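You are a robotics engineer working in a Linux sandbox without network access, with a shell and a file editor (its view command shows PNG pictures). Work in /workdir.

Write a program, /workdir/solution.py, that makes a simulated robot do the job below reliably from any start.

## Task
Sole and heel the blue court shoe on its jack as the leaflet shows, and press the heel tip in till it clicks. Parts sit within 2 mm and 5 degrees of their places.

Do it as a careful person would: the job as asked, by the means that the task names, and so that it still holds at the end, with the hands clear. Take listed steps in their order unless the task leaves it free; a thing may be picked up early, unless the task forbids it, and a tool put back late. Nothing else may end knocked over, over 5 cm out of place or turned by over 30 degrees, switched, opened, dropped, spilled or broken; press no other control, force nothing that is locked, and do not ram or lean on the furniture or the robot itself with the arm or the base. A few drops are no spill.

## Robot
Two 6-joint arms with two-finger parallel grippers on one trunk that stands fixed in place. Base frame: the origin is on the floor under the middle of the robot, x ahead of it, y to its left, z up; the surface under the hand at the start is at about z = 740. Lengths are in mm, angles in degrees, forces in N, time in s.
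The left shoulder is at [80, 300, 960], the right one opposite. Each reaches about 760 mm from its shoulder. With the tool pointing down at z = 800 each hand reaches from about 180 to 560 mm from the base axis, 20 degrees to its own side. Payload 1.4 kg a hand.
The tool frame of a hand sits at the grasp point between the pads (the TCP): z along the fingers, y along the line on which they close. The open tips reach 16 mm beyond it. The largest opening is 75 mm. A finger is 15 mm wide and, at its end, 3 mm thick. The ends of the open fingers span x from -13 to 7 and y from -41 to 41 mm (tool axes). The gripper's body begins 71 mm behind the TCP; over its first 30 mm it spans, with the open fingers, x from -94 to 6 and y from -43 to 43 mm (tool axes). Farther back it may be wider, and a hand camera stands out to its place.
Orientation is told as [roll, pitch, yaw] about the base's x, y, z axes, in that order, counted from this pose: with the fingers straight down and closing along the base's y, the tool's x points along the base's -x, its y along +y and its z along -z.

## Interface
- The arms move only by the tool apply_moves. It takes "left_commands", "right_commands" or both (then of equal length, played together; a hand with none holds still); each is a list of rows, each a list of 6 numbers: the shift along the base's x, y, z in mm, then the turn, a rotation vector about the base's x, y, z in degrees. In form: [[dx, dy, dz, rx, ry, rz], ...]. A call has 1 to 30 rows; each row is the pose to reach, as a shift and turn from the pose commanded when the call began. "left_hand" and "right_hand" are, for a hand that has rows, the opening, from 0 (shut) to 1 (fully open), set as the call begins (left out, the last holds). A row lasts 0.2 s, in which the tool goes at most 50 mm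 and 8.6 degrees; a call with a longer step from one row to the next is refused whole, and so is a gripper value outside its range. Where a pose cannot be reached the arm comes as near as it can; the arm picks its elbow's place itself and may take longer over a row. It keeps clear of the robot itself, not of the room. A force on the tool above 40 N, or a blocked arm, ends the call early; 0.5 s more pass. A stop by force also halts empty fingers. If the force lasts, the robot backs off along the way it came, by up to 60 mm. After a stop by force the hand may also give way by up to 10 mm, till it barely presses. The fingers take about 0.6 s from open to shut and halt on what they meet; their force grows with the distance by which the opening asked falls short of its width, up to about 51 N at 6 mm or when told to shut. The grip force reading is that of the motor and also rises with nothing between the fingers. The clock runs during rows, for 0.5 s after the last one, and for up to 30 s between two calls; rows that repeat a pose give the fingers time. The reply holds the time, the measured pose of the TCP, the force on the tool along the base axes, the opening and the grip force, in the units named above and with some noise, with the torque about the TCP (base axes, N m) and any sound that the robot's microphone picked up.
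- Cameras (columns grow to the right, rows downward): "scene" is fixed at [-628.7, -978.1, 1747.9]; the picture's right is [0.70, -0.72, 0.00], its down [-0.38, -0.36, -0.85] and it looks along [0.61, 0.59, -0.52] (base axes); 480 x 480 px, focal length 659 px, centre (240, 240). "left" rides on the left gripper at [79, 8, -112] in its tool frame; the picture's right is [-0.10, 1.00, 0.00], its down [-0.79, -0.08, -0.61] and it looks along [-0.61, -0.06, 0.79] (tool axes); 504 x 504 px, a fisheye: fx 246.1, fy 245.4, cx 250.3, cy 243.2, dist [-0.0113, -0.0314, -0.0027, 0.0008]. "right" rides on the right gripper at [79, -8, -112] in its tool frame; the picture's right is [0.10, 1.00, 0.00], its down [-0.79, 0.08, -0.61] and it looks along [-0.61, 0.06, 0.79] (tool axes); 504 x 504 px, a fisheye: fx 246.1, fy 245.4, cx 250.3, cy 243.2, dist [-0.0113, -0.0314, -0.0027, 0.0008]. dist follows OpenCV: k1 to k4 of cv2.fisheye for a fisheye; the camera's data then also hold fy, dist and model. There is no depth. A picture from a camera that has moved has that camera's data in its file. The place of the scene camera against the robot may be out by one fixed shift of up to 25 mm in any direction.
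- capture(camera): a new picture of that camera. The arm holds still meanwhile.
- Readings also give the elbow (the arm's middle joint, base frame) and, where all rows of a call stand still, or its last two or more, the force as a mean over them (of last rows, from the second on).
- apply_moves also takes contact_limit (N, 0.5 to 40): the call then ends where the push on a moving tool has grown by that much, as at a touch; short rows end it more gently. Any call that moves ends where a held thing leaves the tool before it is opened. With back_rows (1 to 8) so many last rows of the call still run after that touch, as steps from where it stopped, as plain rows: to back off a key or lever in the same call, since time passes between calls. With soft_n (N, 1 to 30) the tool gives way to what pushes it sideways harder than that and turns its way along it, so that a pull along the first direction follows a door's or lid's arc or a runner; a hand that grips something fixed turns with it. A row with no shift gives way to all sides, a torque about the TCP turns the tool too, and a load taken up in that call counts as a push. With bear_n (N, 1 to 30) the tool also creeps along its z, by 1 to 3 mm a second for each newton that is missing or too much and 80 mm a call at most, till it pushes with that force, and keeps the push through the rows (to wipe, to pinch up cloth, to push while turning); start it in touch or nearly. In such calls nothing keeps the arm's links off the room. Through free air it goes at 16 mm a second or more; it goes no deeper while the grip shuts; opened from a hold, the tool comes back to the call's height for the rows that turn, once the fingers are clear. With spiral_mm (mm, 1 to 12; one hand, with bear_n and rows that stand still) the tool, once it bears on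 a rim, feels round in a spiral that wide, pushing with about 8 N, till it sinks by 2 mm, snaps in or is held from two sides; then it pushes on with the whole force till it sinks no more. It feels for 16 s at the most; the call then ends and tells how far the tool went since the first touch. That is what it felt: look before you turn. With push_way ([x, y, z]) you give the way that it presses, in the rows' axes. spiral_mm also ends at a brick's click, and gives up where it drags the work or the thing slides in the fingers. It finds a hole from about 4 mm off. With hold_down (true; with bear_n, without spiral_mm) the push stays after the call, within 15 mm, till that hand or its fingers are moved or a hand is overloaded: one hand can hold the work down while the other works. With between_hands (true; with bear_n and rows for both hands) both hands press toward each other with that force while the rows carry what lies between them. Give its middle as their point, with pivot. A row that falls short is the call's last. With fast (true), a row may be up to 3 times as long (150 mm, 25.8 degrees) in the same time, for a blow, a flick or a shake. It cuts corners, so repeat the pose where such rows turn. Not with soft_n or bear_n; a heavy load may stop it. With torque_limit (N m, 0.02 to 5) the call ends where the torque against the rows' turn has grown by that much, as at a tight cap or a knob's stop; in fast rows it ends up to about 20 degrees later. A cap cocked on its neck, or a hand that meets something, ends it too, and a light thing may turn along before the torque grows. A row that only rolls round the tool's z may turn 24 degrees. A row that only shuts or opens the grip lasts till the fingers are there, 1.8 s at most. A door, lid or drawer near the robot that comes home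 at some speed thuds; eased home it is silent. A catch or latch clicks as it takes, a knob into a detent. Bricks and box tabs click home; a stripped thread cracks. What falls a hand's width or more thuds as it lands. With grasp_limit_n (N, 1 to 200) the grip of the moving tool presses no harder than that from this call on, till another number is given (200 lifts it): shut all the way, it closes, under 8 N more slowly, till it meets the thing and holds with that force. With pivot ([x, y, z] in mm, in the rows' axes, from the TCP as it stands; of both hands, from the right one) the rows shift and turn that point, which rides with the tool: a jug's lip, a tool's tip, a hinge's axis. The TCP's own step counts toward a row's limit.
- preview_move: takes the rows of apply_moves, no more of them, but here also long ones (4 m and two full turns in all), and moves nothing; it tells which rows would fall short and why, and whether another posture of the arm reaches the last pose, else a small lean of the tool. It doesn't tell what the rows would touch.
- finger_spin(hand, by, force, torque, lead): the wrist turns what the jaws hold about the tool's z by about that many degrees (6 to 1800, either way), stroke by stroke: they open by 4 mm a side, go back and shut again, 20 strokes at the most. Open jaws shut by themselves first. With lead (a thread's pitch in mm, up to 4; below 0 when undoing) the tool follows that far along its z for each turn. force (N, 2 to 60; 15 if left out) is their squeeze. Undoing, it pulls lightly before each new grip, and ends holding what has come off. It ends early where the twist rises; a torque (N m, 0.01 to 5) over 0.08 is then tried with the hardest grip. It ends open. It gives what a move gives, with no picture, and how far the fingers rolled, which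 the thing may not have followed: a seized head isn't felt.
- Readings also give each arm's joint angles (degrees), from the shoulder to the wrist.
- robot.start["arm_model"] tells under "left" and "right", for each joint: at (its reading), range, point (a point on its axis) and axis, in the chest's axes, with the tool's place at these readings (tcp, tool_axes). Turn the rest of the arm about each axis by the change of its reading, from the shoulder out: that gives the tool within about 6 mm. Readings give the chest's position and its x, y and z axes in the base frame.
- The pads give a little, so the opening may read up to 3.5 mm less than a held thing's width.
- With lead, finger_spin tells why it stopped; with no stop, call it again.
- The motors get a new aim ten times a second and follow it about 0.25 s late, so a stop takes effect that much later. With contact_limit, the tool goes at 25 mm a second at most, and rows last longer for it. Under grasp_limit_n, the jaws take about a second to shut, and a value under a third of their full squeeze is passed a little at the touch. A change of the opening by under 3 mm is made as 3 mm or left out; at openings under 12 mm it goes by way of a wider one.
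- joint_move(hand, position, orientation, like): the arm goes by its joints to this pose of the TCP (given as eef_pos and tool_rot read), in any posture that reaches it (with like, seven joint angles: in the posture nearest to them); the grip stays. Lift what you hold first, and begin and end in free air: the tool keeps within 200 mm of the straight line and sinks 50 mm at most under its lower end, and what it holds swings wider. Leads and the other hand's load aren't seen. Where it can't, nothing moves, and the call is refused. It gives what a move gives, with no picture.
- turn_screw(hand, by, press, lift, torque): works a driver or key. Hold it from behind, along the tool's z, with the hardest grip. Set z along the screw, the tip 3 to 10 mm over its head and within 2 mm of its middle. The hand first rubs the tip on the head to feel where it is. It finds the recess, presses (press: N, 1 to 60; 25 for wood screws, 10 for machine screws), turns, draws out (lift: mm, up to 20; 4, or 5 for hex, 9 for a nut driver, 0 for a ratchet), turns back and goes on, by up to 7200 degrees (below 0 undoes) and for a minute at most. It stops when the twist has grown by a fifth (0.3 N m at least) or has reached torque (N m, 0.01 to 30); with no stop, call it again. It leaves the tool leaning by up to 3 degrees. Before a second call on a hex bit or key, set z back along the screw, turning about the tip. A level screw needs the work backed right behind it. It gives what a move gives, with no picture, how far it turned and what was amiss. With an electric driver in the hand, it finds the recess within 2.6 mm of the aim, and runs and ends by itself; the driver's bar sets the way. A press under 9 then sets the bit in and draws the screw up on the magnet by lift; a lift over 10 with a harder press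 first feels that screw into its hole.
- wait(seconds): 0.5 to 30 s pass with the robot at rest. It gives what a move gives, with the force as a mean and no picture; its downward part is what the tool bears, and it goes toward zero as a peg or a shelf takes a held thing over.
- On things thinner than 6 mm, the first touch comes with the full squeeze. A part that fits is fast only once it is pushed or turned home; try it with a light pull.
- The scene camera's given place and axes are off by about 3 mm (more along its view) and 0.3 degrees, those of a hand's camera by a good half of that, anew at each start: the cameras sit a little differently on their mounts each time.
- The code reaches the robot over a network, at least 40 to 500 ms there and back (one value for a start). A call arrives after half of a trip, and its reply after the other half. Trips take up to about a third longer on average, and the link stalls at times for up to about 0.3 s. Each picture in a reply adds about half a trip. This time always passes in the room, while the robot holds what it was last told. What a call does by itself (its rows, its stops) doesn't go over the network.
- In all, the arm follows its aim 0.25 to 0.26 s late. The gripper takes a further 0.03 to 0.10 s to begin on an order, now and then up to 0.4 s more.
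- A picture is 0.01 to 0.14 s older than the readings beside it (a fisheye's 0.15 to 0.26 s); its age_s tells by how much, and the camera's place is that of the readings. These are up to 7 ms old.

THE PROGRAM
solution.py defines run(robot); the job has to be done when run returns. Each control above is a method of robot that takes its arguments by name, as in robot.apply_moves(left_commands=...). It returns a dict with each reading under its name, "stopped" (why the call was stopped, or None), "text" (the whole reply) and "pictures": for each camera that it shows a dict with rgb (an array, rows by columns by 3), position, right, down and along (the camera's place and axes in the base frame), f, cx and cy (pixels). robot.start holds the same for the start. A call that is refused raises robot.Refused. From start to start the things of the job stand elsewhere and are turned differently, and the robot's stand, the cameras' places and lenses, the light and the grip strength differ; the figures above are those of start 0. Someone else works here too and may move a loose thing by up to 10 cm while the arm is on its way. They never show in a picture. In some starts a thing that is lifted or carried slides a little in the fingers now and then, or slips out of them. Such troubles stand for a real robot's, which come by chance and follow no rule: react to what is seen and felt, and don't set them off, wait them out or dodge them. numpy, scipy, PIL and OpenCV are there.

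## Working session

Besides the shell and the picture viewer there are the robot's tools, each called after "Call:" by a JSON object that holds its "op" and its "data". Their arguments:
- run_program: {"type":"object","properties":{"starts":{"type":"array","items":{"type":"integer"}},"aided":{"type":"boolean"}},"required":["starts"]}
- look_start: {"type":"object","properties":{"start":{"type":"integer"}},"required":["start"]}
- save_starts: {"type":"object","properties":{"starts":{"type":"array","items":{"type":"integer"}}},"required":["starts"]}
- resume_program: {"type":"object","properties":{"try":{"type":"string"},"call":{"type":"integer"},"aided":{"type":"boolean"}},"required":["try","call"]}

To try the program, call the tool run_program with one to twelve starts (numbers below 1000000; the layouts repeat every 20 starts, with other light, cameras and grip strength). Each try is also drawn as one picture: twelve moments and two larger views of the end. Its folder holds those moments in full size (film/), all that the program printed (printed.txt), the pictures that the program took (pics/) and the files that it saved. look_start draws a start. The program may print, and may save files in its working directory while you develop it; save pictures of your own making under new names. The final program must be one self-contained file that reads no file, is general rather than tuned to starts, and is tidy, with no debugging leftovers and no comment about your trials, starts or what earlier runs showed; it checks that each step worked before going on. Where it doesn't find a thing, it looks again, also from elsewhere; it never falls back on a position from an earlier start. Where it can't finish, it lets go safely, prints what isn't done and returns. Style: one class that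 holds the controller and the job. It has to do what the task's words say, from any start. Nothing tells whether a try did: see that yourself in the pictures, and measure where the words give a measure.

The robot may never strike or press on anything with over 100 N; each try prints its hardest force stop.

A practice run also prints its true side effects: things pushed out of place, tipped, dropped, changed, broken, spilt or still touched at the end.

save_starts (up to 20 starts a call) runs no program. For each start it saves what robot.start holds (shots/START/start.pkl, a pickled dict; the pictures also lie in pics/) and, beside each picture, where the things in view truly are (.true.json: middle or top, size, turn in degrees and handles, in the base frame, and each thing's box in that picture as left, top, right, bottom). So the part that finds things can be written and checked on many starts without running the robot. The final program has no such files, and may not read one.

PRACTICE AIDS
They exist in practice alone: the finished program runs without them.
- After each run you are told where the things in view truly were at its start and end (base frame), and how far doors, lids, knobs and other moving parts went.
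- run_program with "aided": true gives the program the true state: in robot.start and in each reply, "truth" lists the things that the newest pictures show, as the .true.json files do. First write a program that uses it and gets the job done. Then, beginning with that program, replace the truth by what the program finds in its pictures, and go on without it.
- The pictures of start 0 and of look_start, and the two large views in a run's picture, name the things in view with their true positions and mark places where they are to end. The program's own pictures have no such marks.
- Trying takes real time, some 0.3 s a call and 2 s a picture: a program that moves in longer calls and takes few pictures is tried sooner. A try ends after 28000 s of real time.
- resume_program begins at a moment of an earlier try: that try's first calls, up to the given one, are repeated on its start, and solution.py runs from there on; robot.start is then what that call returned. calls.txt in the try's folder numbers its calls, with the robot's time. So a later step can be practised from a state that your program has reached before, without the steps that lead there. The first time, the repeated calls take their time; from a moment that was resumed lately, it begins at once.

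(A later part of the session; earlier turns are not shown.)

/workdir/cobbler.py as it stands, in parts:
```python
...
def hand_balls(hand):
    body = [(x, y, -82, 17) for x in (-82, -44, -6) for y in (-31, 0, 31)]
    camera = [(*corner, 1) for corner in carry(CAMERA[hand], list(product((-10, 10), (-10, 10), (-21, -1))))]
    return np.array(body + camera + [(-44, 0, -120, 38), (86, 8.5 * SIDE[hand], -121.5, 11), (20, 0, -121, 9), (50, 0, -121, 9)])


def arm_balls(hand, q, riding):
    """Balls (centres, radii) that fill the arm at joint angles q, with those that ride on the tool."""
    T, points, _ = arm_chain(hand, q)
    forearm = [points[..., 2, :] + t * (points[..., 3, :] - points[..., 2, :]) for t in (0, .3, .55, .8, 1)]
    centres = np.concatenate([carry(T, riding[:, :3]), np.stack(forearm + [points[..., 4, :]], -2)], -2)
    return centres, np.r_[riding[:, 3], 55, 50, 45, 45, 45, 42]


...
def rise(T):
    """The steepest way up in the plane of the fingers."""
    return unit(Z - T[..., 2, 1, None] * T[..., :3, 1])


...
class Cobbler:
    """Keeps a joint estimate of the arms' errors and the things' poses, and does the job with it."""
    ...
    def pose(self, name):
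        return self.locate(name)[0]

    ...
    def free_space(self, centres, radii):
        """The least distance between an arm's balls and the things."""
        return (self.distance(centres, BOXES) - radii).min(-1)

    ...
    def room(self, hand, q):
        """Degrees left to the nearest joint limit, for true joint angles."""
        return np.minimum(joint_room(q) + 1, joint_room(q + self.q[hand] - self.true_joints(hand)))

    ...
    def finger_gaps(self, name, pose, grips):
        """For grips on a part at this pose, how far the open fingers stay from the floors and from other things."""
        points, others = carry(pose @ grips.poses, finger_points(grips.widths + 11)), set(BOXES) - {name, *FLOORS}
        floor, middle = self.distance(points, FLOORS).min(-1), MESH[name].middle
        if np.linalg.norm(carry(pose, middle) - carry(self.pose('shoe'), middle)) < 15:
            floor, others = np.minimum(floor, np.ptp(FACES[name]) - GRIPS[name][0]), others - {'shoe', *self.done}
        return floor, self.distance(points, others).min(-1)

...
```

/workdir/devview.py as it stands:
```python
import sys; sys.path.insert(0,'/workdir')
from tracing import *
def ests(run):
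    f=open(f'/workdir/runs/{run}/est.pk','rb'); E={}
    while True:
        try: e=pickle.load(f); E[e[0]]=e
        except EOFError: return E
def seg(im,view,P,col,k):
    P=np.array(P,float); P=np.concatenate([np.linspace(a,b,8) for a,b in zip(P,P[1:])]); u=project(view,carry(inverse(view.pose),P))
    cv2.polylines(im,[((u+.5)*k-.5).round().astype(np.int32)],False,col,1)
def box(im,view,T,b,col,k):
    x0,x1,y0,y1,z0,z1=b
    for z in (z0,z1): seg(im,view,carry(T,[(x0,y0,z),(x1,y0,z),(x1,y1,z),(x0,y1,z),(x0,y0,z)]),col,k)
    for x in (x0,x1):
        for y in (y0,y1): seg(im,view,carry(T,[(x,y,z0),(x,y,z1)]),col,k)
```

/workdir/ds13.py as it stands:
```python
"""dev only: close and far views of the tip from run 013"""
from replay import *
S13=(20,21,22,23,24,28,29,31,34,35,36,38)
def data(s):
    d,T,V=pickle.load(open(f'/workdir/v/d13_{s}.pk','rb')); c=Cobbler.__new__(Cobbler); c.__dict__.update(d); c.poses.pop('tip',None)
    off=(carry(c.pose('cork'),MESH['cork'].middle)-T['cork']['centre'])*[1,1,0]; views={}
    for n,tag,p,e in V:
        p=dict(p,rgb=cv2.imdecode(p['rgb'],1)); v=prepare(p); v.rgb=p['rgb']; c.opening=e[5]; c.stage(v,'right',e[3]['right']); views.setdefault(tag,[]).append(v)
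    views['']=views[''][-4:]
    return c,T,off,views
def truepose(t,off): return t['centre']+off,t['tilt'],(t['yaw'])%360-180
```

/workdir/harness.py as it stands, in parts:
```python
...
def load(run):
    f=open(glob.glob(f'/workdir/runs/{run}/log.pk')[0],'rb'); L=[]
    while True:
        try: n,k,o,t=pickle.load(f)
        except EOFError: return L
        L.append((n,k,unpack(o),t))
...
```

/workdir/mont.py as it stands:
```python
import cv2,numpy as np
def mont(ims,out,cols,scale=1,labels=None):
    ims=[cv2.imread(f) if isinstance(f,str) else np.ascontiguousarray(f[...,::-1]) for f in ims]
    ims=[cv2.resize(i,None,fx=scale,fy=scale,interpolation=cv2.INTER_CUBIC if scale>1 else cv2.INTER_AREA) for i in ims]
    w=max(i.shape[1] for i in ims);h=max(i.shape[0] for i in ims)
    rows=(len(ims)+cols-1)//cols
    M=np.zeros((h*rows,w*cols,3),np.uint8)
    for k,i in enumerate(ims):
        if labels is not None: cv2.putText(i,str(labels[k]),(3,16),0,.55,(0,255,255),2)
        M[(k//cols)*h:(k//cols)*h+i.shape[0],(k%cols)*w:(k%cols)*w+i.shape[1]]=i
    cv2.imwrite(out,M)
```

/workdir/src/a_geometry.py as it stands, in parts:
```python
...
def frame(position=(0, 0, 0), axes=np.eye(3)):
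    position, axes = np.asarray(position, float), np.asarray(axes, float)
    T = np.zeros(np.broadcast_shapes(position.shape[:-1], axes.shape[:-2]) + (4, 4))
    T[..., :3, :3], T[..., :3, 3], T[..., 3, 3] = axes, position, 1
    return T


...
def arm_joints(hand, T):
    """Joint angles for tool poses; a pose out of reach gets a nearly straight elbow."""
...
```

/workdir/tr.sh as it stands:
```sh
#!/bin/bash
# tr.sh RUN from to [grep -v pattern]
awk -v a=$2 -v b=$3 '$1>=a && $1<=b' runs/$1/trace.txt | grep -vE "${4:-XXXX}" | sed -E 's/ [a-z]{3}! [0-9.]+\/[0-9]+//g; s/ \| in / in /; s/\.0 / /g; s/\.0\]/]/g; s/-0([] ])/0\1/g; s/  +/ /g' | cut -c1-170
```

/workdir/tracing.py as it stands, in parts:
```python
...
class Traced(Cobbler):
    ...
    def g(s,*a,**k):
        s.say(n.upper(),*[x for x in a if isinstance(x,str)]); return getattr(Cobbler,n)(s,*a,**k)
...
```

```bash
cd /workdir && ./tr.sh 018_start56 297 345 | head -70; cat > /tmp/q2.py <<'E'
import sys; sys.path.insert(0,'/workdir')
from replay import *
f=open(f'/workdir/runs/{sys.argv[1]}/log.pk','rb'); L=[]
while True:
    try: L.append(pickle.load(f))
    except EOFError: break
for i in map(int,sys.argv[2:]):
    n,k,o,t=L[i]; print(i,n,{a:(np.array(b).round(1) if 'commands' in a else b) for a,b in k.items()}); print(o['text'])
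E
python3 /tmp/q2.py 018_start56 299 301
```

```text
297 look r hee 0.74/141 | at [509 16 866] t1 h-1 off [-0.1 0.2 -1.1 -0.1 0 -1.5] r[0.1 0.9 -0.5] | T [516 20 867] t0 h-1
297 ADVANCE heel
297 MOUNT plate clock 409.4 real 1451
297 ADVANCE plate
298 travel r [340 -300 970] miss [4 1 -1] 0.0s
298 PICK plate left way [0.42 0.00 -0.91] close [0.00 1.00 0.00] at [-5 0 43] width 34.9
299 travel l [402 -178 812] miss [1 -1 6] 0.5s
300 look l sho 0.90/20 pla 0.90/82 | at [417 -189 759] t1 h1 | T [424 -186 759] t0 h0
301 glide l [-4 1.7 18.9]
302 look l sho 0.90/21 pla 0.89/83 | at [417 -189 759] t1 h1 | T [424 -186 759] t0 h0
303 fingers l 45.9 -> 45.8 0.1
304 glide l [-0.1 18.5 7.3]
305 look l pla 0.91/80 | at [417 -189 759] t1 h1 | T [424 -186 759] t0 h0
306 glide l [-0.1 19.8 7.9]
307 glide l [-1.5 21.2 5.5]
308 glide l [-0.5 20.1 6.9]
309 glide l [-0.4 20.2 7.3]
310 glide l [-0.5 21.2 7.6]
311 glide l [-1.1 21.9 5.6]
312 glide l [-1.9 21.7 5.5]
313 glide l [-0.5 20.4 7.3]
314 glide l [-0.2 20.1 7.4]
315 glide l [0 20.8 6.9]
316 look l pla 0.94/78 | at [417 -189 759] t1 h1 | T [424 -186 759] t0 h0
317 glide l [-0.5 20.9 7.3]
318 glide l [-1.2 21.4 5.2]
319 glide l [-1 20.7 7.8]
320 glide l [-1.1 22.7 5.3]
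321 glide l [-1.2 22.1 6]
322 glide l [-1.1 21.3 6.4]
323 glide l [-0.9 21.6 5.3]
324 glide l [-1.1 22.9 5.8]
325 glide l [-0.6 21.5 6.6]
326 glide l [-0.3 21.3 6.6]
327 look l pla 0.94/78 | at [417 -189 759] t1 h1 | T [424 -186 759] t0 h0
328 glide l [-0.7 22 5.1]
329 glide l [-0.7 21 6]
330 glide l [-0.4 21.5 7.8]
331 glide l [-0.8 21.9 7.1]
332 glide l [-0.6 21.6 6.3]
333 glide l [-0.9 21 6.8]
334 glide l [-0.9 21.7 7.8]
335 glide l [-1.3 21.5 4.1]
336 glide l [0 20.5 8.6]
337 glide l [-0.5 22.7 6.1]
338 look l pla 0.94/78 | at [417 -189 759] t0 h1 | T [424 -186 759] t0 h0
339 slide l [0.3 9.3 44] miss [14 -24.3 25.1] F [1 -2 -1]
339 MISHAP the fingers do not get round the plate
339 RETREAT
339 FIND plate
339 CONFIRM plate
340 travel l [340 300 970] miss [11 -19 28] 0.4s
341 travel r [477 -206 806] miss [0 -3 2] 0.0s
342 look r | | T [424 -186 759] t0 h0
343 travel r [434 -169 799] miss [1 -1 -7] 0.0s
344 look r | | T [424 -186 759] t0 h0
345 travel r [450 -208 793] miss [-2 2 -6] 0.4s
299 apply_moves {'left_commands': array([[  16.9,  -24.9,   11.9,   -0.2,    2.3,    4.2],
       [  30.1,  -51.4,   25.2,   -0.7,    4.2,    8.4],
       [  39.2,  -78.9,   39.7,   -1.6,    5.9,   12.7],
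       [  44.2, -106.9,   55.4,   -2.9,    7.2,   17.1],
       [  45. , -134.9,   72.2,   -4.5,    8.3,   21.4],
       [  45. , -134.9,   72.2,   -4.5,    8.3,   21.4],
       [  40.3, -157.1,   44.2,   -3.5,   12.4,   25.2],
       [  32.8, -178. ,   15.7,   -2.3,   15.7,   29.1],
       [  22.8, -197.4,  -13. ,   -1. ,   18.2,   33.1],
       [  10.4, -215. ,  -41.7,    0.2,   19.8,   37.1],
       [  -4.1, -230.5,  -70.1,    1.3,   20.5,   41. ],
       [ -20.4, -243.8,  -97.8,    2.2,   20.3,   44.8],
       [ -38.2, -255. , -124.6,    2.9,   19.4,   48.3],
       [ -38.2, -255. , -124.6,    2.9,   19.4,   48.3]]), 'left_hand': 1.0}
clock: 418.2
left_eef_pos: [403.7, -186.7, 833.3]
left_tool_rot: [-26.8, -51.4, 20.9]
left_wrist_force: [-0.4, 1.8, -0.6]
left_ft_torque: [-0.01, 0.01, -0.05]
left_opening: 74.8
left_finger_force: 0.0
left_joint angles: [62.4, 51.8, 0.0, 77.7, 6.9, 129.8, 53.7]
left_elbow: [165.1, 98.2, 1122.9]
right_eef_pos: [352.2, -296.2, 968.5]
right_tool_rot: [-1.7, -19.0, 0.4]
right_wrist_force: [1.8, 0.4, 0.3]
right_ft_torque: [-0.02, -0.01, 0.02]
right_opening: 74.8
right_finger_force: 0.1
right_joint angles: [1.7, -3.5, 0.0, 110.3, 54.3, 92.1, 1.3]
right_elbow: [63.9, -299.9, 1224.2]
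left joints allow a turn about the tool's z of: [10.0, -60.0]
chest position: [-0.2, 0.1, 960.1]
chest axes: [[1.0, 0.0, 0.0], [0.0, 1.0, 0.0], [0.0, 0.0, 1.0]]
301 apply_moves {'left_commands': array([[  6.1, -10.8,  -3.5,   3. ,   5.8,  -0.9],
       [  7.2, -12.4,  -4.4,   5.9,  11.9,  -1.3],
       [  2.8,  -5.2,  -3.1,   8.5,  18.3,  -1.3],
       [ -7.6,  10.3,   0.3,  10.9,  24.8,  -0.9],
       [ -7.6,  10.3,   0.3,  10.9,  24.8,  -0.9],
       [ -9.2,  17.4, -24.6,  13.1,  26.6,  -1. ],
       [ -8.9,  17.6, -26.3,  13.1,  26.7,  -1. ],
       [ -8.6,  17.9, -28.1,  13.2,  26.7,  -1. ],
       [ -8.4,  18.1, -29.9,  13.2,  26.8,  -1. ],
       [ -8.1,  18.4, -31.7,  13.3,  26.9,  -1. ],
       [ -8.1,  18.4, -31.7,  13.3,  26.9,  -1. ],
       [ -8.1,  18.4, -31.7,  13.3,  26.9,  -1. ]])}
clock: 419.4
left_eef_pos: [405.8, -189.5, 833.0]
left_tool_rot: [-25.3, -51.1, 19.6]
left_wrist_force: [-1.2, 2.3, 0.6]
left_ft_torque: [0.0, -0.01, 0.01]
left_opening: 74.8
left_finger_force: 0.0
left_joint angles: [62.3, 52.9, 0.0, 74.9, 9.5, 129.4, 53.7]
left_elbow: [167.1, 95.9, 1119.0]
left hand out of reach, approached as far as the arm can: row 1 (row 1: the arm would meet the other arm; short by 10.0 mm and 5.0 degrees)
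right_eef_pos: [352.2, -296.2, 968.5]
right_tool_rot: [-1.7, -19.0, 0.4]
right_wrist_force: [1.0, 0.6, -0.1]
right_ft_torque: [-0.03, 0.0, -0.01]
right_opening: 74.8
right_finger_force: 0.0
right_joint angles: [1.7, -3.5, 0.0, 110.3, 54.3, 92.1, 1.3]
right_elbow: [63.9, -299.9, 1224.2]
left joints allow a turn about the tool's z of: [0.0, -60.0]
chest position: [-0.2, 0.1, 960.1]
chest axes: [[1.0, 0.0, 0.0], [0.0, 1.0, 0.0], [0.0, 0.0, 1.0]]
```

```bash
cd /workdir && cat > /tmp/q3.py <<'E'
import sys,glob,pickle,re,collections
for run in sorted(glob.glob(f'/workdir/runs/{sys.argv[1]}_*')):
    f=open(run+'/log.pk','rb'); i=0; C=collections.Counter(); keys=set()
    while True:
        try: n,k,o,t=pickle.load(f)
        except EOFError: break
        for l in o.get('text','').split('\n'):
            if l.startswith(('left hand','right hand')):
                key=re.sub(r'[-0-9.]+','#',l)[:130]
                C[key]+=1
                if C[key]<3: print(run[-7:],i,l[:230], [x for x in o if 'reach' in x or 'short' in x])
        i+=1
E
python3 /tmp/q3.py 018 | head -50; grep -E "identify" runs/018_start56/trace.txt | head -20
```

```text
start56 301 left hand out of reach, approached as far as the arm can: row 1 (row 1: the arm would meet the other arm; short by 10.0 mm and 5.0 degrees) ['left hand out of reach, approached as far as the arm can']
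start56 387 left hand out of reach, approached as far as the arm can: row 3 (row 3: joint 4 at its end (1 is at the shoulder); short by 8.0 mm and 6.0 degrees) ['left hand out of reach, approached as far as the arm can']
start56 441 left hand out of reach, approached as far as the arm can: row 1 (row 1: joint 4 at its end (1 is at the shoulder); short by 28.0 mm and 4.0 degrees) ['left hand out of reach, approached as far as the arm can']
start56 451 left hand out of reach, approached as far as the arm can: row 7 (row 7: the arm is stretched; short by 6.0 mm and 1.0 degrees) ['left hand out of reach, approached as far as the arm can']
start56 469 left hand out of reach, approached as far as the arm can: row 10 (row 10: the arm can't take that pose from this posture; short by 8.0 mm and 5.0 degrees) ['left hand out of reach, approached as far as the arm can']
start56 473 left hand out of reach, approached as far as the arm can: row 1 (row 1: the arm can't take that pose from this posture; short by 37.0 mm and 5.0 degrees) ['left hand out of reach, approached as far as the arm can']
start56 553 left hand out of reach, approached as far as the arm can: row 3 (row 3: the arm is stretched; short by 8.0 mm and 3.0 degrees) ['left hand out of reach, approached as far as the arm can']
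2  identify shoe score 0.84/286 at [432 19 866] t1 h2 0.9s
11  identify sole score 0.91/217 at [404 144 781] t1 h-2 0.1s
11  identify shank score 0.93/162 at [446 221 778] t1 h-2 0.5s
27  identify cork score 0.90/132 at [350 -102 758] t1 h0 0.3s
27  identify tread score 0.73/100 at [479 -102 760] t2 h0 0.4s
27  identify plate score 0.74/89 at [415 -188 766] t47 h1 0.3s
27  identify holder score 0.77/54 at [340 -190 755] t1 h0 0.4s
31  identify heel score 0.71/241 at [493 -246 761] t9 h-43 2.3s
31  identify tip score 0.81/165 at [386 -244 753] t33 h-176 2.2s
160  identify sole score 0.86/807 at [411 124 783] t1 h-5 2.4s
166  identify sole score 0.91/1127 at [411 124 782] t1 h-5 2.2s
346  identify plate score 0.84/335 at [417 -189 759] t2 h0 0.8s
393  identify tip score 0.72/241 at [386 -244 753] t35 h-176 1.2s
445  identify tip score 0.86/60 at [342 -185 818] t1 h-62 0.7s
471  identify tip score 0.88/59 at [344 -186 817] t0 h-120 0.6s
496  identify tip score 0.85/59 at [342 -187 817] t1 h-90 0.7s
529  identify tip score 0.85/60 at [343 -187 816] t0 h-150 0.7s
555  identify tip score 0.85/59 at [344 -188 817] t1 h-61 0.7s
584  identify tip score 0.89/59 at [343 -187 817] t1 h-120 0.7s
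609  identify tip score 0.86/59 at [343 -187 817] t1 h-90 0.7s
```

```bash
cd /workdir && for s in 43 44 48 55 58; do echo == $s; n=$(grep -E "PRESS" runs/018_start$s/trace.txt | head -1 | cut -d' ' -f1); ./tr.sh 018_start$s $((n-7)) $((n+8)) "glide|REPLY" | cut -c1-150; done
```

```text
== 43
399 look l sho 0.68/64 tip 0.81/64 in [-0.2 0.3 1.5] [-2 0 0] off [0.6 0.2 13.8 0.6 0.2 13.9] r[0 -0.2 0] | T [517 -81 897] t1 h0
400 look r tip 0.81/65 in [-0.1 0.3 1.5] [-2 0 0] off [0.6 0.1 13.7 0.6 0.1 13.8] r[0.1 -0.2 0] | T [517 -81 897] t1 h0
401 slide r [-0.5 0 -7.2] miss [0.2 0.9 4.4] F [-1 0 0]
402 look l sho 0.72/59 tip 0.84/61 in [-0.3 0.3 1.4] [-2 0 0] off [0.1 0.9 10.4 0.1 0.9 10.5] r[0.2 -0.5 0.2] | T [516 -80 894] t1 h0
403 look r tip 0.86/67 in [-0.1 0.3 1.4] [-2 0 0] off [0 0.9 10.3 0 0.9 10.4] r[0.2 -0.3 0.2] | T [516 -80 894] t1 h0
404 slide r [0.2 -0.6 -10.8] miss [0.1 0.1 8.6] F [1 1 6]
405 look l sho 0.70/59 tip 0.85/57 in [-0.1 0.3 1.6] [-2 0 0] off [0.7 0.6 8.7 0.7 0.6 8.9] r[0.5 -0.7 0.1] | T [516 -80 893] t1 h0
406 look r tip 0.87/67 in [-0.1 0.4 1.5] [-2 0 0] off [0.3 0.9 8.6 0.3 1 8.8] r[0.6 -0.6 0.1] | T [516 -80 893] t1 h0
406 PRESS right
407 push [495.9 -75 912.3] F [0 0 5] 33.5
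408 push [495.5 -74.6 908.9] F [-1 0 11] 33.5
409 push [495.4 -75.1 907.2] F [-1 0 15] 33.5
410 push [496.3 -73.3 904.8] F [1 1 2] 33.5
411 push [496.3 -73.8 904.7] F [2 1 2] 33.5
411 RELEASE tip
412 fingers r 44.5 -> 44.5 0.0
413 slide r [0 0 35] miss [-0.9 -0.9 -3.5] F [-1 0 1]
414 look l sho 0.76/36 tip 0.93/50 | at [505 -74 890] t0 h1 off [0.4 0.4 0.6 0.4 0.5 0.6] r[-0.8 -0.2 0.2] | T [516 -80 884] t0 h0
== 44
468 look l tip 0.82/73 in [-1.4 0.3 1.3] [0 0 -1] off [0.4 0 14.3 0.4 0 14.3] r[0 -0.2 -0.1] | T [617 70 898] t1 h0
469 look r tip 0.65/58 in [-1.4 0.3 1.3] [0 0 -1] off [0.3 0 14.3 0.3 0 14.4] r[0 -0.2 -0.1] | T [617 70 898] t1 h0
470 slide l [-0.2 0 -7.8] miss [1.2 -1 5.1] F [-1 0 3]
471 look l sho 0.56/18 tip 0.82/73 in [-1.4 0.3 1.3] [0 0 -1] off [1.1 -1 11.5 1.1 -0.9 11.7] r[-0.4 -0.6 0.2] | T [618 69 895] t1 h0
472 look r tip 0.69/58 in [-1.3 0.2 1.2] [0 0 0] off [1.3 -1 11.5 1.3 -0.9 11.7] r[-0.6 -0.7 0.3] | T [618 69 895] t1 h0
473 slide l [-1 0.8 -12] miss [0.5 0.3 9.3] F [0 -1 6]
474 look l sho 0.62/14 tip 0.84/63 in [-1.4 0.2 1.1] [0 0 0] off [0.6 -0.3 8.7 0.6 -0.2 8.9] r[-0.6 -0.7 0.2] | T [617 69 893] t0 h-1
475 look r tip 0.77/49 in [-1.4 0.2 1.2] [0 0 0] off [0.4 -0.2 8.8 0.4 -0.2 8.9] r[-0.5 -0.5 0.2] | T [617 69 893] t0 h-1
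475 PRESS left
476 push [613.1 81.4 909.9] F [1 -1 6] 33.6
477 push [611.1 80.2 907] F [-2 2 10] 33.6
478 push [613.4 79.7 905] F [-1 0 1] 33.6
479 push [613.5 80.5 904.6] F [-1 0 2] 33.6
479 RELEASE tip
480 fingers l 44.6 -> 44.6 0.0
481 slide l [0 0 35] miss [-3 1.4 -4.2] F [-4 1 0]
482 look l tip 0.83/66 | at [624 80 890] t0 h1 off [-0.1 0 0.4 -0.1 0.1 0.4] r[0.1 0 0.5] | T [616 70 884] t1 h0
483 look r tip 0.82/47 | at [624 80 890] t0 h1 off [0 -0.1 0.6 0 0 0.6] r[-0.2 0 0.2] | T [616 70 884] t1 h0
483 ADVANCE tip
483 CLEAR_HANDS
483 RETREAT
== 48
540 look l sho 0.64/81 tip 0.78/65 in [1.3 0 -1.9] [1 0 0] off [0.1 -0.1 14 0.1 0 14] r[0.2 -0.2 0.1] | T [516 -31 899] t0 h0
541 look r tip 0.76/60 in [1.2 0 -1.8] [1 0 0] off [-0.3 0.6 13.9 -0.3 0.6 13.9] r[0.3 -0.1 0.2] | T [516 -31 899] t0 h0
542 slide r [0.3 -0.5 -7.4] miss [-0.3 0.7 3.9] F [1 0 1]
543 look l sho 0.73/84 tip 0.76/55 in [1.2 0.1 -1.8] [1 0 0] off [-0.3 0.6 10.5 -0.3 0.6 10.5] r[0.1 -0.1 0.1] | T [516 -31 895] t0 h0
544 look r tip 0.77/60 in [1.2 0 -1.8] [1 0 0] off [0.1 -0.1 10.4 0.1 -0.1 10.4] r[0.1 -0.1 0.1] | T [516 -31 895] t0 h0
545 slide r [-0.1 0.1 -10.9] miss [0 1.4 8.6] F [1 1 5]
546 look l sho 0.78/84 tip 0.76/55 in [1.4 0.1 -1.6] [1 0 0] off [0.3 1.4 8.7 0.3 1.5 8.8] r[0.3 -0.1 0.2] | T [517 -30 893] t0 h0
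547 look r tip 0.75/59 in [1.4 0.1 -1.8] [1 0 0] off [0.6 0.5 8.4 0.6 0.5 8.4] r[0.5 0 0.1] | T [517 -30 893] t0 h0
547 PRESS right
548 push [520.4 -34.7 914.2] F [0 0 5] 33.5
549 push [519.6 -34.4 908.9] F [3 1 11] 33.5
550 push [517.6 -34.1 907] F [0 0 14] 33.5
551 push [517.9 -35.9 901.1] F [1 1 17] 33.5
552 push [519.9 -32.3 906.4] F [2 1 4] 33.5
552 RELEASE tip
553 fingers r 44.5 -> 44.5 0.0
554 slide r [0 0 35] miss [0.4 -0.2 -0.2] F [-3 -1 0]
555 look l sho 0.78/77 tip 0.86/47 | at [532 -34 890] t0 h-1 off [0.2 0.3 0.1 0.2 0.4 0.2] r[0.4 -0.5 0.1] | T [516 -30 884] t0 h0
== 55
566 look l sho 0.57/15 tip 0.85/59 in [2 0.1 -1.3] [0 0 0] off [0.3 0 13.8 0.3 0 13.8] r[0 -0.1 -0.1] | T [566 120 898] t1 h0
567 look r tip 0.84/62 in [2.1 0.2 -1.4] [0 0 0] off [0.4 0 13.8 0.4 -0.1 13.8] r[0.1 -0.1 -0.1] | T [566 120 898] t1 h0
568 slide l [-0.3 0 -7.3] miss [0.1 -0.4 3.9] F [1 -1 3]
569 look l tip 0.81/59 in [2 0.1 -1.4] [0 0 0] off [0.4 -0.3 10.5 0.4 -0.2 10.6] r[-0.3 -0.5 0.3] | T [566 120 894] t1 h0
570 look r sho 0.51/15 tip 0.76/59 in [2.1 0.2 -1.4] [0 0 0] off [0.5 -0.3 10.5 0.5 -0.3 10.6] r[-0.3 -0.4 0.3] | T [566 120 894] t1 h0
571 slide l [-0.3 0.2 -10.9] miss [0.7 0 9] F [-1 1 3]
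572 look l tip 0.82/59 in [2.1 0.1 -1.5] [0 0 0] off [0.8 -0.3 8.5 0.8 -0.2 8.6] r[-0.4 -0.6 0.2] | T [566 120 892] t1 h0
573 look r tip 0.72/55 in [2 0.1 -1.4] [0 0 0] off [0.7 -0.3 8.6 0.7 -0.3 8.7] r[-0.4 -0.6 0.2] | T [566 120 892] t1 h0
573 PRESS left
574 push [568.3 108.1 913.5] F [0 0 6] 33.7
575 push [567.7 108.7 909.1] F [-1 1 13] 33.7
576 push [566.5 107.7 907.6] F [-1 0 17] 33.7
577 push [564.9 108.1 902.8] F [-1 0 20] 33.7
578 push [568.3 107.8 905.5] F [-1 0 2] 33.7
578 RELEASE tip
579 fingers l 44.7 -> 44.6 0.0
580 slide l [0 0 35] miss [1.3 0.2 -2.3] F [-3 2 0]
581 look l tip 0.85/69 | at [581 107 890] t1 h-2 off [0.1 0 0.6 0.1 -0.1 0.8] r[0.7 -1 -0.5] | T [566 120 884] t0 h0
== 58
571 look l tip 0.90/29 in [0.3 0.1 1.9] [0 0 0] off [0 -0.2 14 0 -0.2 14] r[0 0.2 -0.1] | T [617 -30 898] t1 h0
572 look r sho 0.66/19 tip 0.72/72 in [0.2 0.1 1.8] [0 0 0] off [0 -0.3 13.7 0 -0.3 13.6] r[-0.1 0.3 -0.1] | T [617 -30 897] t1 h0
573 slide r [-0.2 0.3 -7.2] miss [-0.6 0.9 3.6] F [2 1 2]
574 look l tip 0.79/27 in [0.3 0.3 1.9] [1 0 -1] off [-0.2 0.3 10.6 -0.2 0.3 10.6] r[0.2 -0.3 -0.1] | T [616 -30 894] t1 h0
575 look r sho 0.65/14 tip 0.76/68 in [0.2 0.1 1.9] [0 0 0] off [-0.1 0.1 10.5 -0.1 0.1 10.6] r[-0.3 -0.3 0] | T [616 -30 894] t1 h0
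576 slide r [0.3 -0.2 -11] miss [0 0.3 8.7] F [-2 0 6]
577 look l tip 0.74/29 in [0.2 0.1 1.9] [0 0 -1] off [0.3 0.3 8.4 0.3 0.1 8.6] r[0 -0.7 -0.6] | T [617 -29 893] t0 h0
578 look r sho 0.56/14 tip 0.81/64 in [0.1 0 1.9] [0 0 0] off [0.2 0.2 8.6 0.2 0.1 8.8] r[-0.3 -0.6 -0.4] | T [617 -29 893] t0 h0
578 PRESS right
579 push [603.1 -26.7 907.7] F [1 1 4] 33.5
580 push [601.5 -25.2 903.9] F [1 1 10] 33.5
581 push [603.3 -24.1 907] F [-1 0 3] 33.5
582 push [603.6 -24.5 902.4] F [-3 -1 3] 33.5
583 push [603.5 -25 901.9] F [-3 -1 2] 33.5
583 RELEASE tip
584 fingers r 44.5 -> 44.6 0.0
585 slide r [0 0 35] miss [-3.5 0.5 1.2] F [2 1 1]
586 look l tip 0.75/58 | at [616 -25 890] t1 h-1 off [0.3 -0.2 0.3 0.3 -0.5 0.2] r[-0.9 0.5 -1.1] | T [616 -30 884] t1 h0
```

```bash
cd /workdir && grep -E "MOUNT|MISHAP|PICK|FIT|PUT_ASIDE|SET_DOWN|identify tip|REPLY" runs/018_start41/trace.txt | awk '$1>330' | cut -c1-150 | head -30; tail -12 runs/018_start41/printed.txt
```

```text
333  identify tip score 0.51/237 at [443 -133 754] t36 h104 1.2s
339  identify tip score 0.67/167 at [443 -132 753] t36 h104 2.0s
345  identify tip score 0.69/284 at [443 -132 754] t36 h103 1.6s
346 MISHAP no hand can take the tip
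352  identify tip score 0.64/246 at [443 -132 754] t36 h103 1.3s
353 MISHAP no hand can take the tip
359  identify tip score 0.56/241 at [443 -132 754] t36 h104 1.3s
365  identify tip score 0.46/67 at [440 -31 877] t12 h-0 1.8s
371  identify tip score 0.23/208 at [444 -31 867] t86 h179 1.9s
377  identify tip score 0.62/177 at [442 -132 754] t36 h104 2.4s
383  identify tip score 0.65/304 at [442 -132 754] t37 h104 1.6s
384 MISHAP no hand can take the tip
390  identify tip score 0.62/247 at [442 -133 755] t36 h104 1.3s
391 MISHAP no hand can take the tip
397  identify tip score 0.60/241 at [443 -132 754] t36 h103 1.3s
398 MISHAP no hand can take the tip
404  identify tip score 0.59/244 at [443 -133 754] t36 h103 1.4s
405 MISHAP no hand can take the tip
411  identify tip score 0.50/242 at [443 -132 754] t36 h103 1.3s
417  identify tip score 0.69/169 at [444 -133 753] t35 h103 2.1s
423  identify tip score 0.55/291 at [443 -133 754] t36 h101 1.8s
429  identify tip score 0.66/171 at [442 -132 754] t36 h103 2.3s
435  identify tip score 0.62/286 at [443 -132 754] t36 h104 1.8s
436 MISHAP no hand can take the tip
442  identify tip score 0.61/240 at [443 -133 754] t36 h104 1.4s
443 MISHAP no hand can take the tip
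449  identify tip score 0.58/239 at [443 -133 754] t36 h103 1.3s
450 MISHAP no hand can take the tip
456  identify tip score 0.53/248 at [443 -132 754] t36 h103 1.3s
462  identify tip score 0.69/163 at [443 -133 753] t35 h103 2.0s
Trying again: no hand can take the tip.
Trying again: no hand can take the tip.
Trying again: no hand can take the tip.
Trying again: no hand can take the tip.
Trying again: no hand can take the tip.
Trying again: no hand can take the tip.
Trying again: no hand can take the tip.
Trying again: no hand can take the tip.
Trying again: no hand can take the tip.
Trying again: no hand can take the tip.
Trying again: no hand can take the tip.
Not done: tip.
```

```bash
cd /workdir && grep -E "MOUNT|MISHAP|PICK|FIT|PUT_ASIDE|SET_DOWN|identify tip|REPLY" runs/018_start41/trace.txt | awk '$1<333' | tail -12| cut -c1-150; ./tr.sh 018_start41 300 332 "glide" | cut -c1-140
```

```text
282  identify tip score 0.67/235 at [241 -245 757] t58 h151 1.4s
283 PICK tip right way [0.97 -0.00 -0.26] close [-0.00 -1.00 0.00] at [6 -0 59] width 34.9
295 PUT_ASIDE tip
299 MISHAP the tip had to be laid aside
305  identify tip score 0.61/243 at [443 -132 754] t36 h104 1.2s
306 MISHAP no hand can take the tip
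312  identify tip score 0.60/243 at [443 -133 754] t36 h103 1.4s
313 MISHAP no hand can take the tip
319  identify tip score 0.59/249 at [443 -133 754] t36 h104 1.2s
320 MISHAP no hand can take the tip
326  identify tip score 0.58/242 at [443 -133 754] t35 h104 1.4s
327 MISHAP no hand can take the tip
300 travel r [469 -179 805] miss [-1 -1 3] 0.4s
301 look r | | T [441 -133 749] t36 h110
302 travel r [423 -118 827] miss [-1 -2 -5] 0.0s
303 look r | | T [441 -133 749] t36 h110
304 travel r [445 -149 822] miss [-2 0 -4] 0.0s
305 look r sho 0.85/15 | | T [441 -133 749] t36 h110
305 identify tip score 0.61/243 at [443 -132 754] t36 h104 1.2s
306 look r sho 0.84/15 tip 0.74/75 | at [443 -133 754] t36 h103 | T [441 -133 749] t36 h110
306 ADVANCE tip
306 MISHAP no hand can take the tip
306 RETREAT
306 FIND tip
306 CONFIRM tip
307 travel r [419 -187 798] miss [-2 1 2] 0.4s
308 look r | | T [441 -133 749] t36 h110
309 travel r [440 -112 807] miss [1 -2 2] 0.4s
310 look r | | T [441 -133 749] t36 h110
311 travel r [480 -145 811] miss [-2 -1 -5] 0.4s
312 look r sho 0.60/21 | | T [441 -133 749] t36 h110
312 identify tip score 0.60/243 at [443 -133 754] t36 h103 1.4s
313 look r sho 0.56/19 tip 0.70/81 | at [443 -133 754] t36 h103 | T [441 -133 749] t36 h110
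313 ADVANCE tip
313 MISHAP no hand can take the tip
313 RETREAT
313 FIND tip
313 CONFIRM tip
314 travel r [429 -216 799] miss [-2 4 2] 0.3s
315 look r | | T [441 -133 749] t36 h110
316 travel r [411 -113 810] miss [4 -2 4] 0.4s
317 look r sho 0.75/13 | | T [441 -133 749] t36 h110
318 travel r [474 -169 812] miss [2 0 5] 0.4s
319 look r sho 0.77/14 | | T [441 -133 749] t36 h110
319 identify tip score 0.59/249 at [443 -133 754] t36 h104 1.2s
320 look r sho 0.73/14 tip 0.65/82 | at [443 -133 754] t36 h105 | T [441 -133 749] t36 h110
320 ADVANCE tip
320 MISHAP no hand can take the tip
320 RETREAT
320 FIND tip
320 CONFIRM tip
321 travel r [445 -199 806] miss [-3 4 1] 0.4s
322 look r | | T [441 -133 749] t36 h110
323 travel r [428 -118 812] miss [1 -2 2] 0.4s
324 look r sho 0.83/23 | | T [441 -133 749] t36 h110
325 travel r [481 -173 803] miss [2 0 6] 0.4s
326 look r | | T [441 -133 749] t36 h110
326 identify tip score 0.58/242 at [443 -133 754] t35 h104 1.4s
327 look r tip 0.65/78 | at [443 -132 754] t35 h104 | T [441 -133 749] t36 h110
327 ADVANCE tip
327 MISHAP no hand can take the tip
327 RETREAT
327 FIND tip
327 CONFIRM tip
328 travel r [434 -208 806] miss [-1 2 2] 0.4s
329 look r | | T [441 -133 749] t36 h110
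330 travel r [456 -123 809] miss [2 -2 4] 0.4s
331 look r | | T [441 -133 749] t36 h110
332 travel r [490 -164 817] miss [-1 -1 -6] 0.0s
```

```bash
cd /workdir && ./tr.sh 018_start41 272 299 "glide" | cut -c1-150; cat show.py | head -30; ls runs/018_start41/ runs/018_start41/film | tr '\n' ' '
```

```text
272 fingers r 45.3 -> 45.4 0.1
273 slide r [0 0 35] miss [0.3 0.5 0.3] F [-3 -2 -1]
274 look l pla 0.79/64 | at [468 -33 884] t1 h-1 off [0.8 -0.1 0.1 0.8 -0.2 0.3] r[-0.8 -0.4 -0.3] | T [467 -30 884] t0 h0
275 look r sho 0.56/19 pla 0.82/102 | at [466 -33 885] t3 h-1 off [-0.9 0.3 0.4 -0.9 0.3 1.6] r[-1.3 -2.7 -0.1] | T [467 -30 884] t0 h0
275 ADVANCE plate
275 MOUNT tip clock 389.3 real 1423
275 RETREAT
275 FIND tip
275 CONFIRM tip
276 travel l [340 300 970] miss [3 -2 1] 0.0s
277 travel r [313 -280 794] miss [-1 0 -1] 0.4s
278 look r | | T [248 -245 755] t59 h133
279 travel r [297 -212 811] miss [0 -2 -1] 0.4s
280 look r | | T [248 -245 755] t59 h133
281 travel r [293 -252 826] miss [-1 0 -2] 0.0s
282 look r | | T [248 -245 755] t59 h133
282 identify tip score 0.67/235 at [241 -245 757] t58 h151 1.4s
283 look r tip 0.70/79 | at [241 -245 757] t58 h151 | T [248 -245 755] t59 h133
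283 ADVANCE tip
283 PICK tip right way [0.97 -0.00 -0.26] close [-0.00 -1.00 0.00] at [6 0 59] width 34.9
284 travel r [224 -264 811] miss [3 -1 -1] 0.4s
285 look r tip 0.76/67 | at [241 -245 757] t58 h151 | T [248 -245 755] t59 h133
287 look r tip 0.78/73 | at [241 -245 758] t58 h151 | T [248 -245 755] t59 h133
288 fingers r 45.9 -> 46.1 0.2
290 look r tip 0.75/77 | at [241 -245 758] t58 h151 | T [248 -245 755] t59 h133
292 look r tip 0.63/80 | at [241 -245 757] t58 h151 | T [248 -245 755] t59 h133
293 fingers r 0 -> 32.2 51.0
294 slide r [-4.1 -13.3 32.1] miss [0.9 0.7 -1.3] F [2 0 -1]
295 look r tip 0.62/55 in [1.5 -0.4 0.3] [2 0 0] | T [244 -257 785] t59 h131
295 ADVANCE tip
295 PUT_ASIDE tip
296 travel r [438 -108 817] miss [-2 -2 3] 0.5s
297 slide r [0 0 -43.9] miss [-2.3 -0.9 -0.8] F [0 -1 0]
297 RELEASE tip
298 fingers r 43.2 -> 43.2 0.2
299 slide r [0 0 35] miss [0.5 -0.6 -1] F [1 1 -1]
299 MISHAP the tip had to be laid aside
299 RETREAT
299 FIND tip
299 CONFIRM tip
"""dev only: python3 show.py RUN n,n,.. names [size] -> v/a.png overlays of the estimates"""
import sys; sys.path.insert(0,'/workdir')
from devview import *
def entries(run,want):
    fh=open(f'/workdir/runs/{run}/log.pk','rb'); i=0; out={}; first=min(ests_cached(run))
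    while True:
        try: e=pickle.load(fh)
        except EOFError: return out
        if i==0 and os.path.exists(f'/workdir/runs/{run}/first.txt'): i=int(open(f'/workdir/runs/{run}/first.txt').read())
        if i in want: out[i]=unpack(e[2])
        if i>=max(want): return out
        i+=1
_E={}
def ests_cached(run):
    if run not in _E: _E[run]=ests(run)
    return _E[run]
def view_at(run,n,o):
    e=ests_cached(run)[n]; p=o['pictures'][e[1]]; v=prepare(p); v.rgb=p['rgb']; v.pose=e[2]; v.balls=e[4]; I=inverse(v.pose)
    v.solids={k:carry(I@T,(finger_mesh(e[5][k]) if k in SIDE else MESH[k]).triangles) for k,T in e[3].items()}
    return v,e
if __name__=='__main__':
    run=sys.argv[1]; ns=[int(x) for x in sys.argv[2].split(',')]; names=sys.argv[3].split(','); size=int(sys.argv[4]) if len(sys.argv)>4 else None
    O=entries(run,ns); ims=[]
    for n in ns:
        v,e=view_at(run,n,O[n])
        ims.append(overlay(v,v.rgb,[(k,finger_mesh(e[5][k]) if k in SIDE else MESH[k],e[3][k]) for k in names if k in e[3]],size,n=380 if len(ns)>6 else 480,g=.6))
    mont(ims,'v/a.png',4 if len(ns)>6 else 3,1,['%d%s'%(n,ests_cached(run)[n][1][0]) for n in ns])
runs/018_start41/: calls.txt est.pk film film.png log.pk pics printed.txt solution.py state112.pk state125.pk state161.pk state174.pk state198.pk state211.pk state237.pk state251.pk state275.pk state283.pk state295.pk state306.pk state313.pk state320.pk state327.pk state34.pk state346.pk state353.pk state384.pk state391.pk state398.pk state405.pk state436.pk state443.pk state450.pk state46.pk state469.pk state488.pk state507.pk state514.pk state521.pk state77.pk state90.pk trace.txt  runs/018_start41/film: 00_0s.png 01_33s.png 02_71s.png 03_112s.png 04_159s.png 05_222s.png 06_310s.png 07_430s.png 08_597s.png 09_707s.png 10_830s.png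 11_965s.png 
```

```bash
cd /workdir && python3 show.py 018_start41 283,295,306 tip 220
```

```text
(no output)
```

View /workdir/v/a.png

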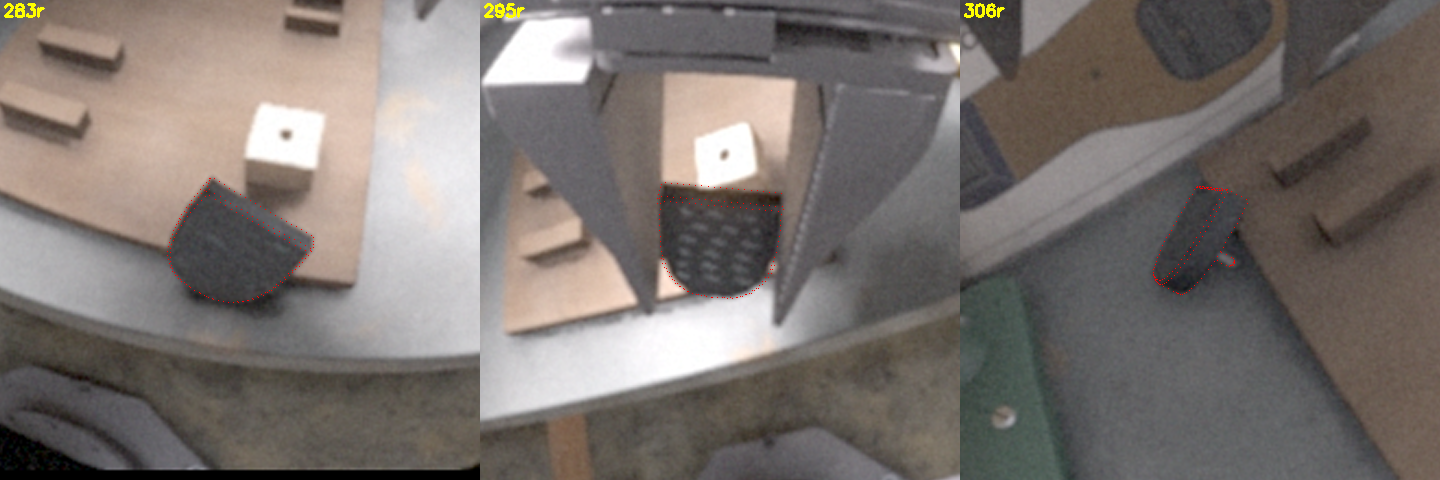

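```bash
cd /workdir && cat devplan.py | head -40; cat > /tmp/q4.py <<'E'
import sys; sys.path.insert(0,'/workdir')
from tracing import *
def loadstate(run,n):
    c=Cobbler.__new__(Cobbler); c.__dict__.update(pickle.load(open(f'/workdir/runs/{run}/state{n}.pk','rb'))); return c
if __name__=='__main__':
    c=loadstate('018_start41',306); name='tip'; g=HOLDS[name]; pose=c.pose(name)
    print(pose, c.pose('shoe')[:3,3])
    for hand in SIDE:
        T=pose@g.poses; q=arm_joints(hand,np.array([T,frame(45*rise(T))@T])); room=c.room(hand,q).min(0)
        ok=(room>0)&(rise(T)[:,2]>.6)&(T[:,2,2]<0)
        body=c.free_space(*arm_balls(hand,q,hand_balls(hand))).min(0); fl,ot=c.finger_gaps(name,pose,g)
        for i in np.flatnonzero(ok): print(hand,i,g.poses[i,:3,2],g.poses[i,:3,1],'room %.0f body %.0f floor %.1f other %.1f'%(room[i],body[i],fl[i],ot[i]))
E
python3 /tmp/q4.py | awk 'NR<8 || NR%3==0' | head -50
```

```text
"""dev only: dry run of the planner on the states of run 013"""
import sys; sys.path.insert(0,'/workdir')
from ds13 import *
def g(T): return 'z%s y%s'%(T[:3,2].round(1),T[:3,1].round(1))
class Dry(Cobbler):
    def park(s,h): pass
    def inspect(s,*a): pass
    def travel(s,h,T,o=None): s.log.append('meet@%s'%T[:3,3].round())
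    def pick(s,n,h,grip,w):
        s.poses[n]=inverse(grip); s.holder_of[n]=h; s.width=w-1.5; s.opening[h]=w; s.log.append('%s x%.0f lean%.0f%s'%(h[0],carry(grip,13*Z)[0],np.arccos(-grip[2,2])/DEG,'X' if abs(grip[0,1])>.7 else ''))
    def fit(s,n,base,seat): s.log.append(base); s.poses[n]=s.pose(base)@seat; s.opening[s.holder_of.pop(n)]=75; s.clicked=base=='shoe' and n=='tip'
    def set_down(s,n,T): s.log.append('down%s'%carry(inverse(s.pose('shoe'))@T,MESH[n].middle)[:2].round()); s.poses[n]=T; s.opening[s.holder_of.pop(n)]=75
    def put_aside(s,n): raise RuntimeError('aside')
def load_dry(s,shift=(0,0,0)):
    c,T,off,V=data(s); c.__class__=Dry; c.homes={}; c.clicked=False; c.done=[]; c.attempts=[]
    p=f'/workdir/v/tip{s}.pk'
    if not os.path.exists(p): pickle.dump(c.identify('tip',[(truepose(T['tip'],off)[0],V['tip'][:4])]).pose,open(p,'wb'))
    c.put('tip',pickle.load(open(p,'rb')),np.eye(6)*1e-4)
    for k in SUPPORTS:
        if k in c.poses and c.rest_level(k)==SUPPORTS[k][0]: c.homes[k]=c.pose(k)
    c.place_stands()
    for D in (c.poses,c.homes,c.fixtures):
        for k in D: D[k]=frame(shift)@D[k]
    c.fixtures['trunk']=np.eye(4)
    return c
def chain(c,n):
    c.log=[]; t=time.process_time()
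    try:
        for _ in range(7):
            if c.advance(n): break
    except RuntimeError as e: c.log.append('FAIL'); c.holder_of={}; c.poses[n]=c.pose('shoe')
    c.done.append(n); return n+': '+','.join(c.log[:-1] if c.log[-1]=='shoe' else c.log)+(' %.0fs'%(time.process_time()-t))*int(time.process_time()-t>5)
if __name__=='__main__':
    for s in map(int,sys.argv[1:]):
        c=load_dry(s); print(s%20,(c.pose('shoe')[:2,3]-[90.7,0]).round(),' | '.join(chain(c,n) if n in c.poses else n+' ?' for n in PARTS),flush=True)
[[  -0.3    -0.88    0.38  425.56]
 [   0.88   -0.11    0.45 -152.71]
 [  -0.36    0.47    0.81  716.49]
 [   0.      0.      0.      1.  ]] [467.8  -33.35 844.14]
left 65 [-0.46  0.   -0.89] [-0. -1.  0.] room 6 body -36 floor 2.1 other 6.7
left 66 [-0.5   0.   -0.87] [-0. -1.  0.] room 16 body -38 floor 2.2 other 4.7
left 67 [-0.54  0.   -0.84] [-0. -1.  0.] room 23 body -38 floor 2.3 other 2.7
left 69 [-0.61  0.   -0.79] [-0. -1.  0.] room 27 body -38 floor 2.4 other -0.5
left 72 [-0.71  0.   -0.71] [-0. -1.  0.] room 26 body -45 floor 2.7 other -3.9
left 75 [-0.79  0.   -0.61] [-0. -1.  0.] room 27 body -51 floor 2.9 other -5.6
left 78 [-0.87  0.   -0.5 ] [-0. -1.  0.] room 22 body -57 floor -1.3 other -5.8
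left 180 [-0.   -1.   -0.09] [-1.  0.  0.] room 13 body -23 floor -8.0 other 18.2
left 183 [-0.   -0.82 -0.57] [-1.  0.  0.] room 10 body -11 floor -2.1 other 3.5
left 186 [-0.   -0.57 -0.82] [-1.  0.  0.] room 6 body -14 floor 1.8 other -3.0
left 189 [-0.   -0.34 -0.94] [-1.  0.  0.] room 0 body -15 floor 2.1 other -7.6
left 247 [-0.   -0.54 -0.84] [ 1. -0.  0.] room 17 body -26 floor 3.9 other -8.9
left 250 [-0.   -0.64 -0.77] [ 1. -0.  0.] room 28 body -23 floor 3.6 other -19.5
left 253 [-0.   -0.74 -0.68] [ 1. -0.  0.] room 36 body -20 floor 3.3 other -17.9
left 256 [-0.   -0.82 -0.57] [ 1. -0.  0.] room 42 body -18 floor 3.0 other -15.6
left 259 [-0.   -0.89 -0.46] [ 1. -0.  0.] room 43 body -15 floor 2.6 other -12.5
left 262 [-0.   -0.97 -0.26] [ 1. -0.  0.] room 41 body -14 floor 1.4 other -6.0
left 265 [-0. -1.  0.] [ 1. -0.  0.] room 28 body -16 floor -3.1 other 3.2
left 270 [-0.   -1.    0.09] [ 1. -0.  0.] room 22 body -41 floor -19.0 other 15.9
left 351 [-0.   -0.94  0.34] [-1.  0.  0.] room 4 body -65 floor -47.0 other 42.8
left 354 [-0.   -1.    0.09] [-1.  0.  0.] room 14 body -55 floor -39.6 other 33.2
left 357 [-0.   -0.94 -0.34] [-1.  0.  0.] room 15 body -13 floor -10.9 other 20.3
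right 45 [ 1.   -0.   -0.09] [-0. -1.  0.] room 2 body -30 floor -18.2 other 4.6
right 130 [ 1. -0. -0.] [ 0. -1.  0.] room 3 body -56 floor -41.4 other 2.5
right 243 [-0.   -0.38 -0.92] [ 1. -0.  0.] room 4 body -28 floor 3.2 other -2.7
right 246 [-0.   -0.5  -0.87] [ 1. -0.  0.] room 20 body -27 floor 4.1 other -5.7
right 249 [-0.   -0.61 -0.79] [ 1. -0.  0.] room 34 body -24 floor 3.7 other -15.8
right 252 [-0.   -0.71 -0.71] [ 1. -0.  0.] room 47 body -21 floor 3.4 other -18.6
right 255 [-0.   -0.79 -0.61] [ 1. -0.  0.] room 57 body -18 floor 3.1 other -16.5
right 258 [-0.   -0.87 -0.5 ] [ 1. -0.  0.] room 48 body -19 floor 2.8 other -13.6
right 261 [-0.   -0.94 -0.34] [ 1. -0.  0.] room 36 body -12 floor 2.0 other -8.8
right 264 [-0.   -1.   -0.09] [ 1. -0.  0.] room 23 body -11 floor -2.7 other -0.4
```

```bash
cd /workdir && for r in runs/018_*; do echo "== $r"; awk '/MISHAP/{m=$0; w=1} w&&/identify/{print m " ||" $0; w=0}' $r/trace.txt | grep -vE "no hand can|in its holder|does not go on" | cut -c1-150 | head -8; done
```

```text
== runs/018_start41
299 MISHAP the tip had to be laid aside ||305  identify tip score 0.61/243 at [443 -132 754] t36 h104 1.2s
== runs/018_start42
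== runs/018_start43
140 MISHAP the sole has left the fingers ||149  identify sole score 0.88/883 at [371 51 781] t0 h1 3.2s
329 MISHAP the plate does not seem to sit right ||336  identify plate score 0.83/335 at [505 -75 885] t1 h-0 1.1s
== runs/018_start44
84 MISHAP the shank does not seem to sit right ||91  identify shank score 0.79/527 at [572 79 863] t1 h1 1.8s
256 MISHAP the heel has left the fingers ||265  identify heel score 0.82/455 at [525 -46 764] t0 h12 1.9s
== runs/018_start45
255 MISHAP the heel has left the fingers ||263  identify heel score 0.85/436 at [425 -233 764] t0 h-4 1.8s
360 MISHAP the plate does not seem to sit right ||367  identify plate score 0.81/334 at [466 -31 887] t8 h-0 1.3s
== runs/018_start48
483 MISHAP the left hand finds no free way ||488  identify tip score 0.66/208 at [529 -32 945] t1 h-0 1.9s
== runs/018_start49
79 MISHAP the shank does not seem to sit right ||87  identify shank score 0.54/540 at [471 119 864] t2 h0 2.2s
== runs/018_start51
== runs/018_start54
209 MISHAP the tread does not seem to sit right ||216  identify tread score 0.48/432 at [345 125 890] t2 h-0 1.6s
== runs/018_start55
330 MISHAP the plate does not seem to sit right ||337  identify plate score 0.80/335 at [582 108 884] t2 h-2 1.3s
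== runs/018_start56
152 MISHAP the sole has left the fingers ||160  identify sole score 0.86/807 at [411 124 783] t1 h-5 2.4s
339 MISHAP the fingers do not get round the plate ||346  identify plate score 0.84/335 at [417 -189 759] t2 h0 0.8s
== runs/018_start58
44 MISHAP the shank is not seen where it was ||50  identify shank score 0.90/634 at [554 206 779] t0 h2 1.9s
65 MISHAP the shank is not seen where it was ||70  identify shank score 0.56/355 at [561 -23 932] t0 h-1 2.6s
448 MISHAP the tip is not seen where it was ||453  identify tip score 0.59/182 at [442 -222 801] t6 h84 1.3s
```

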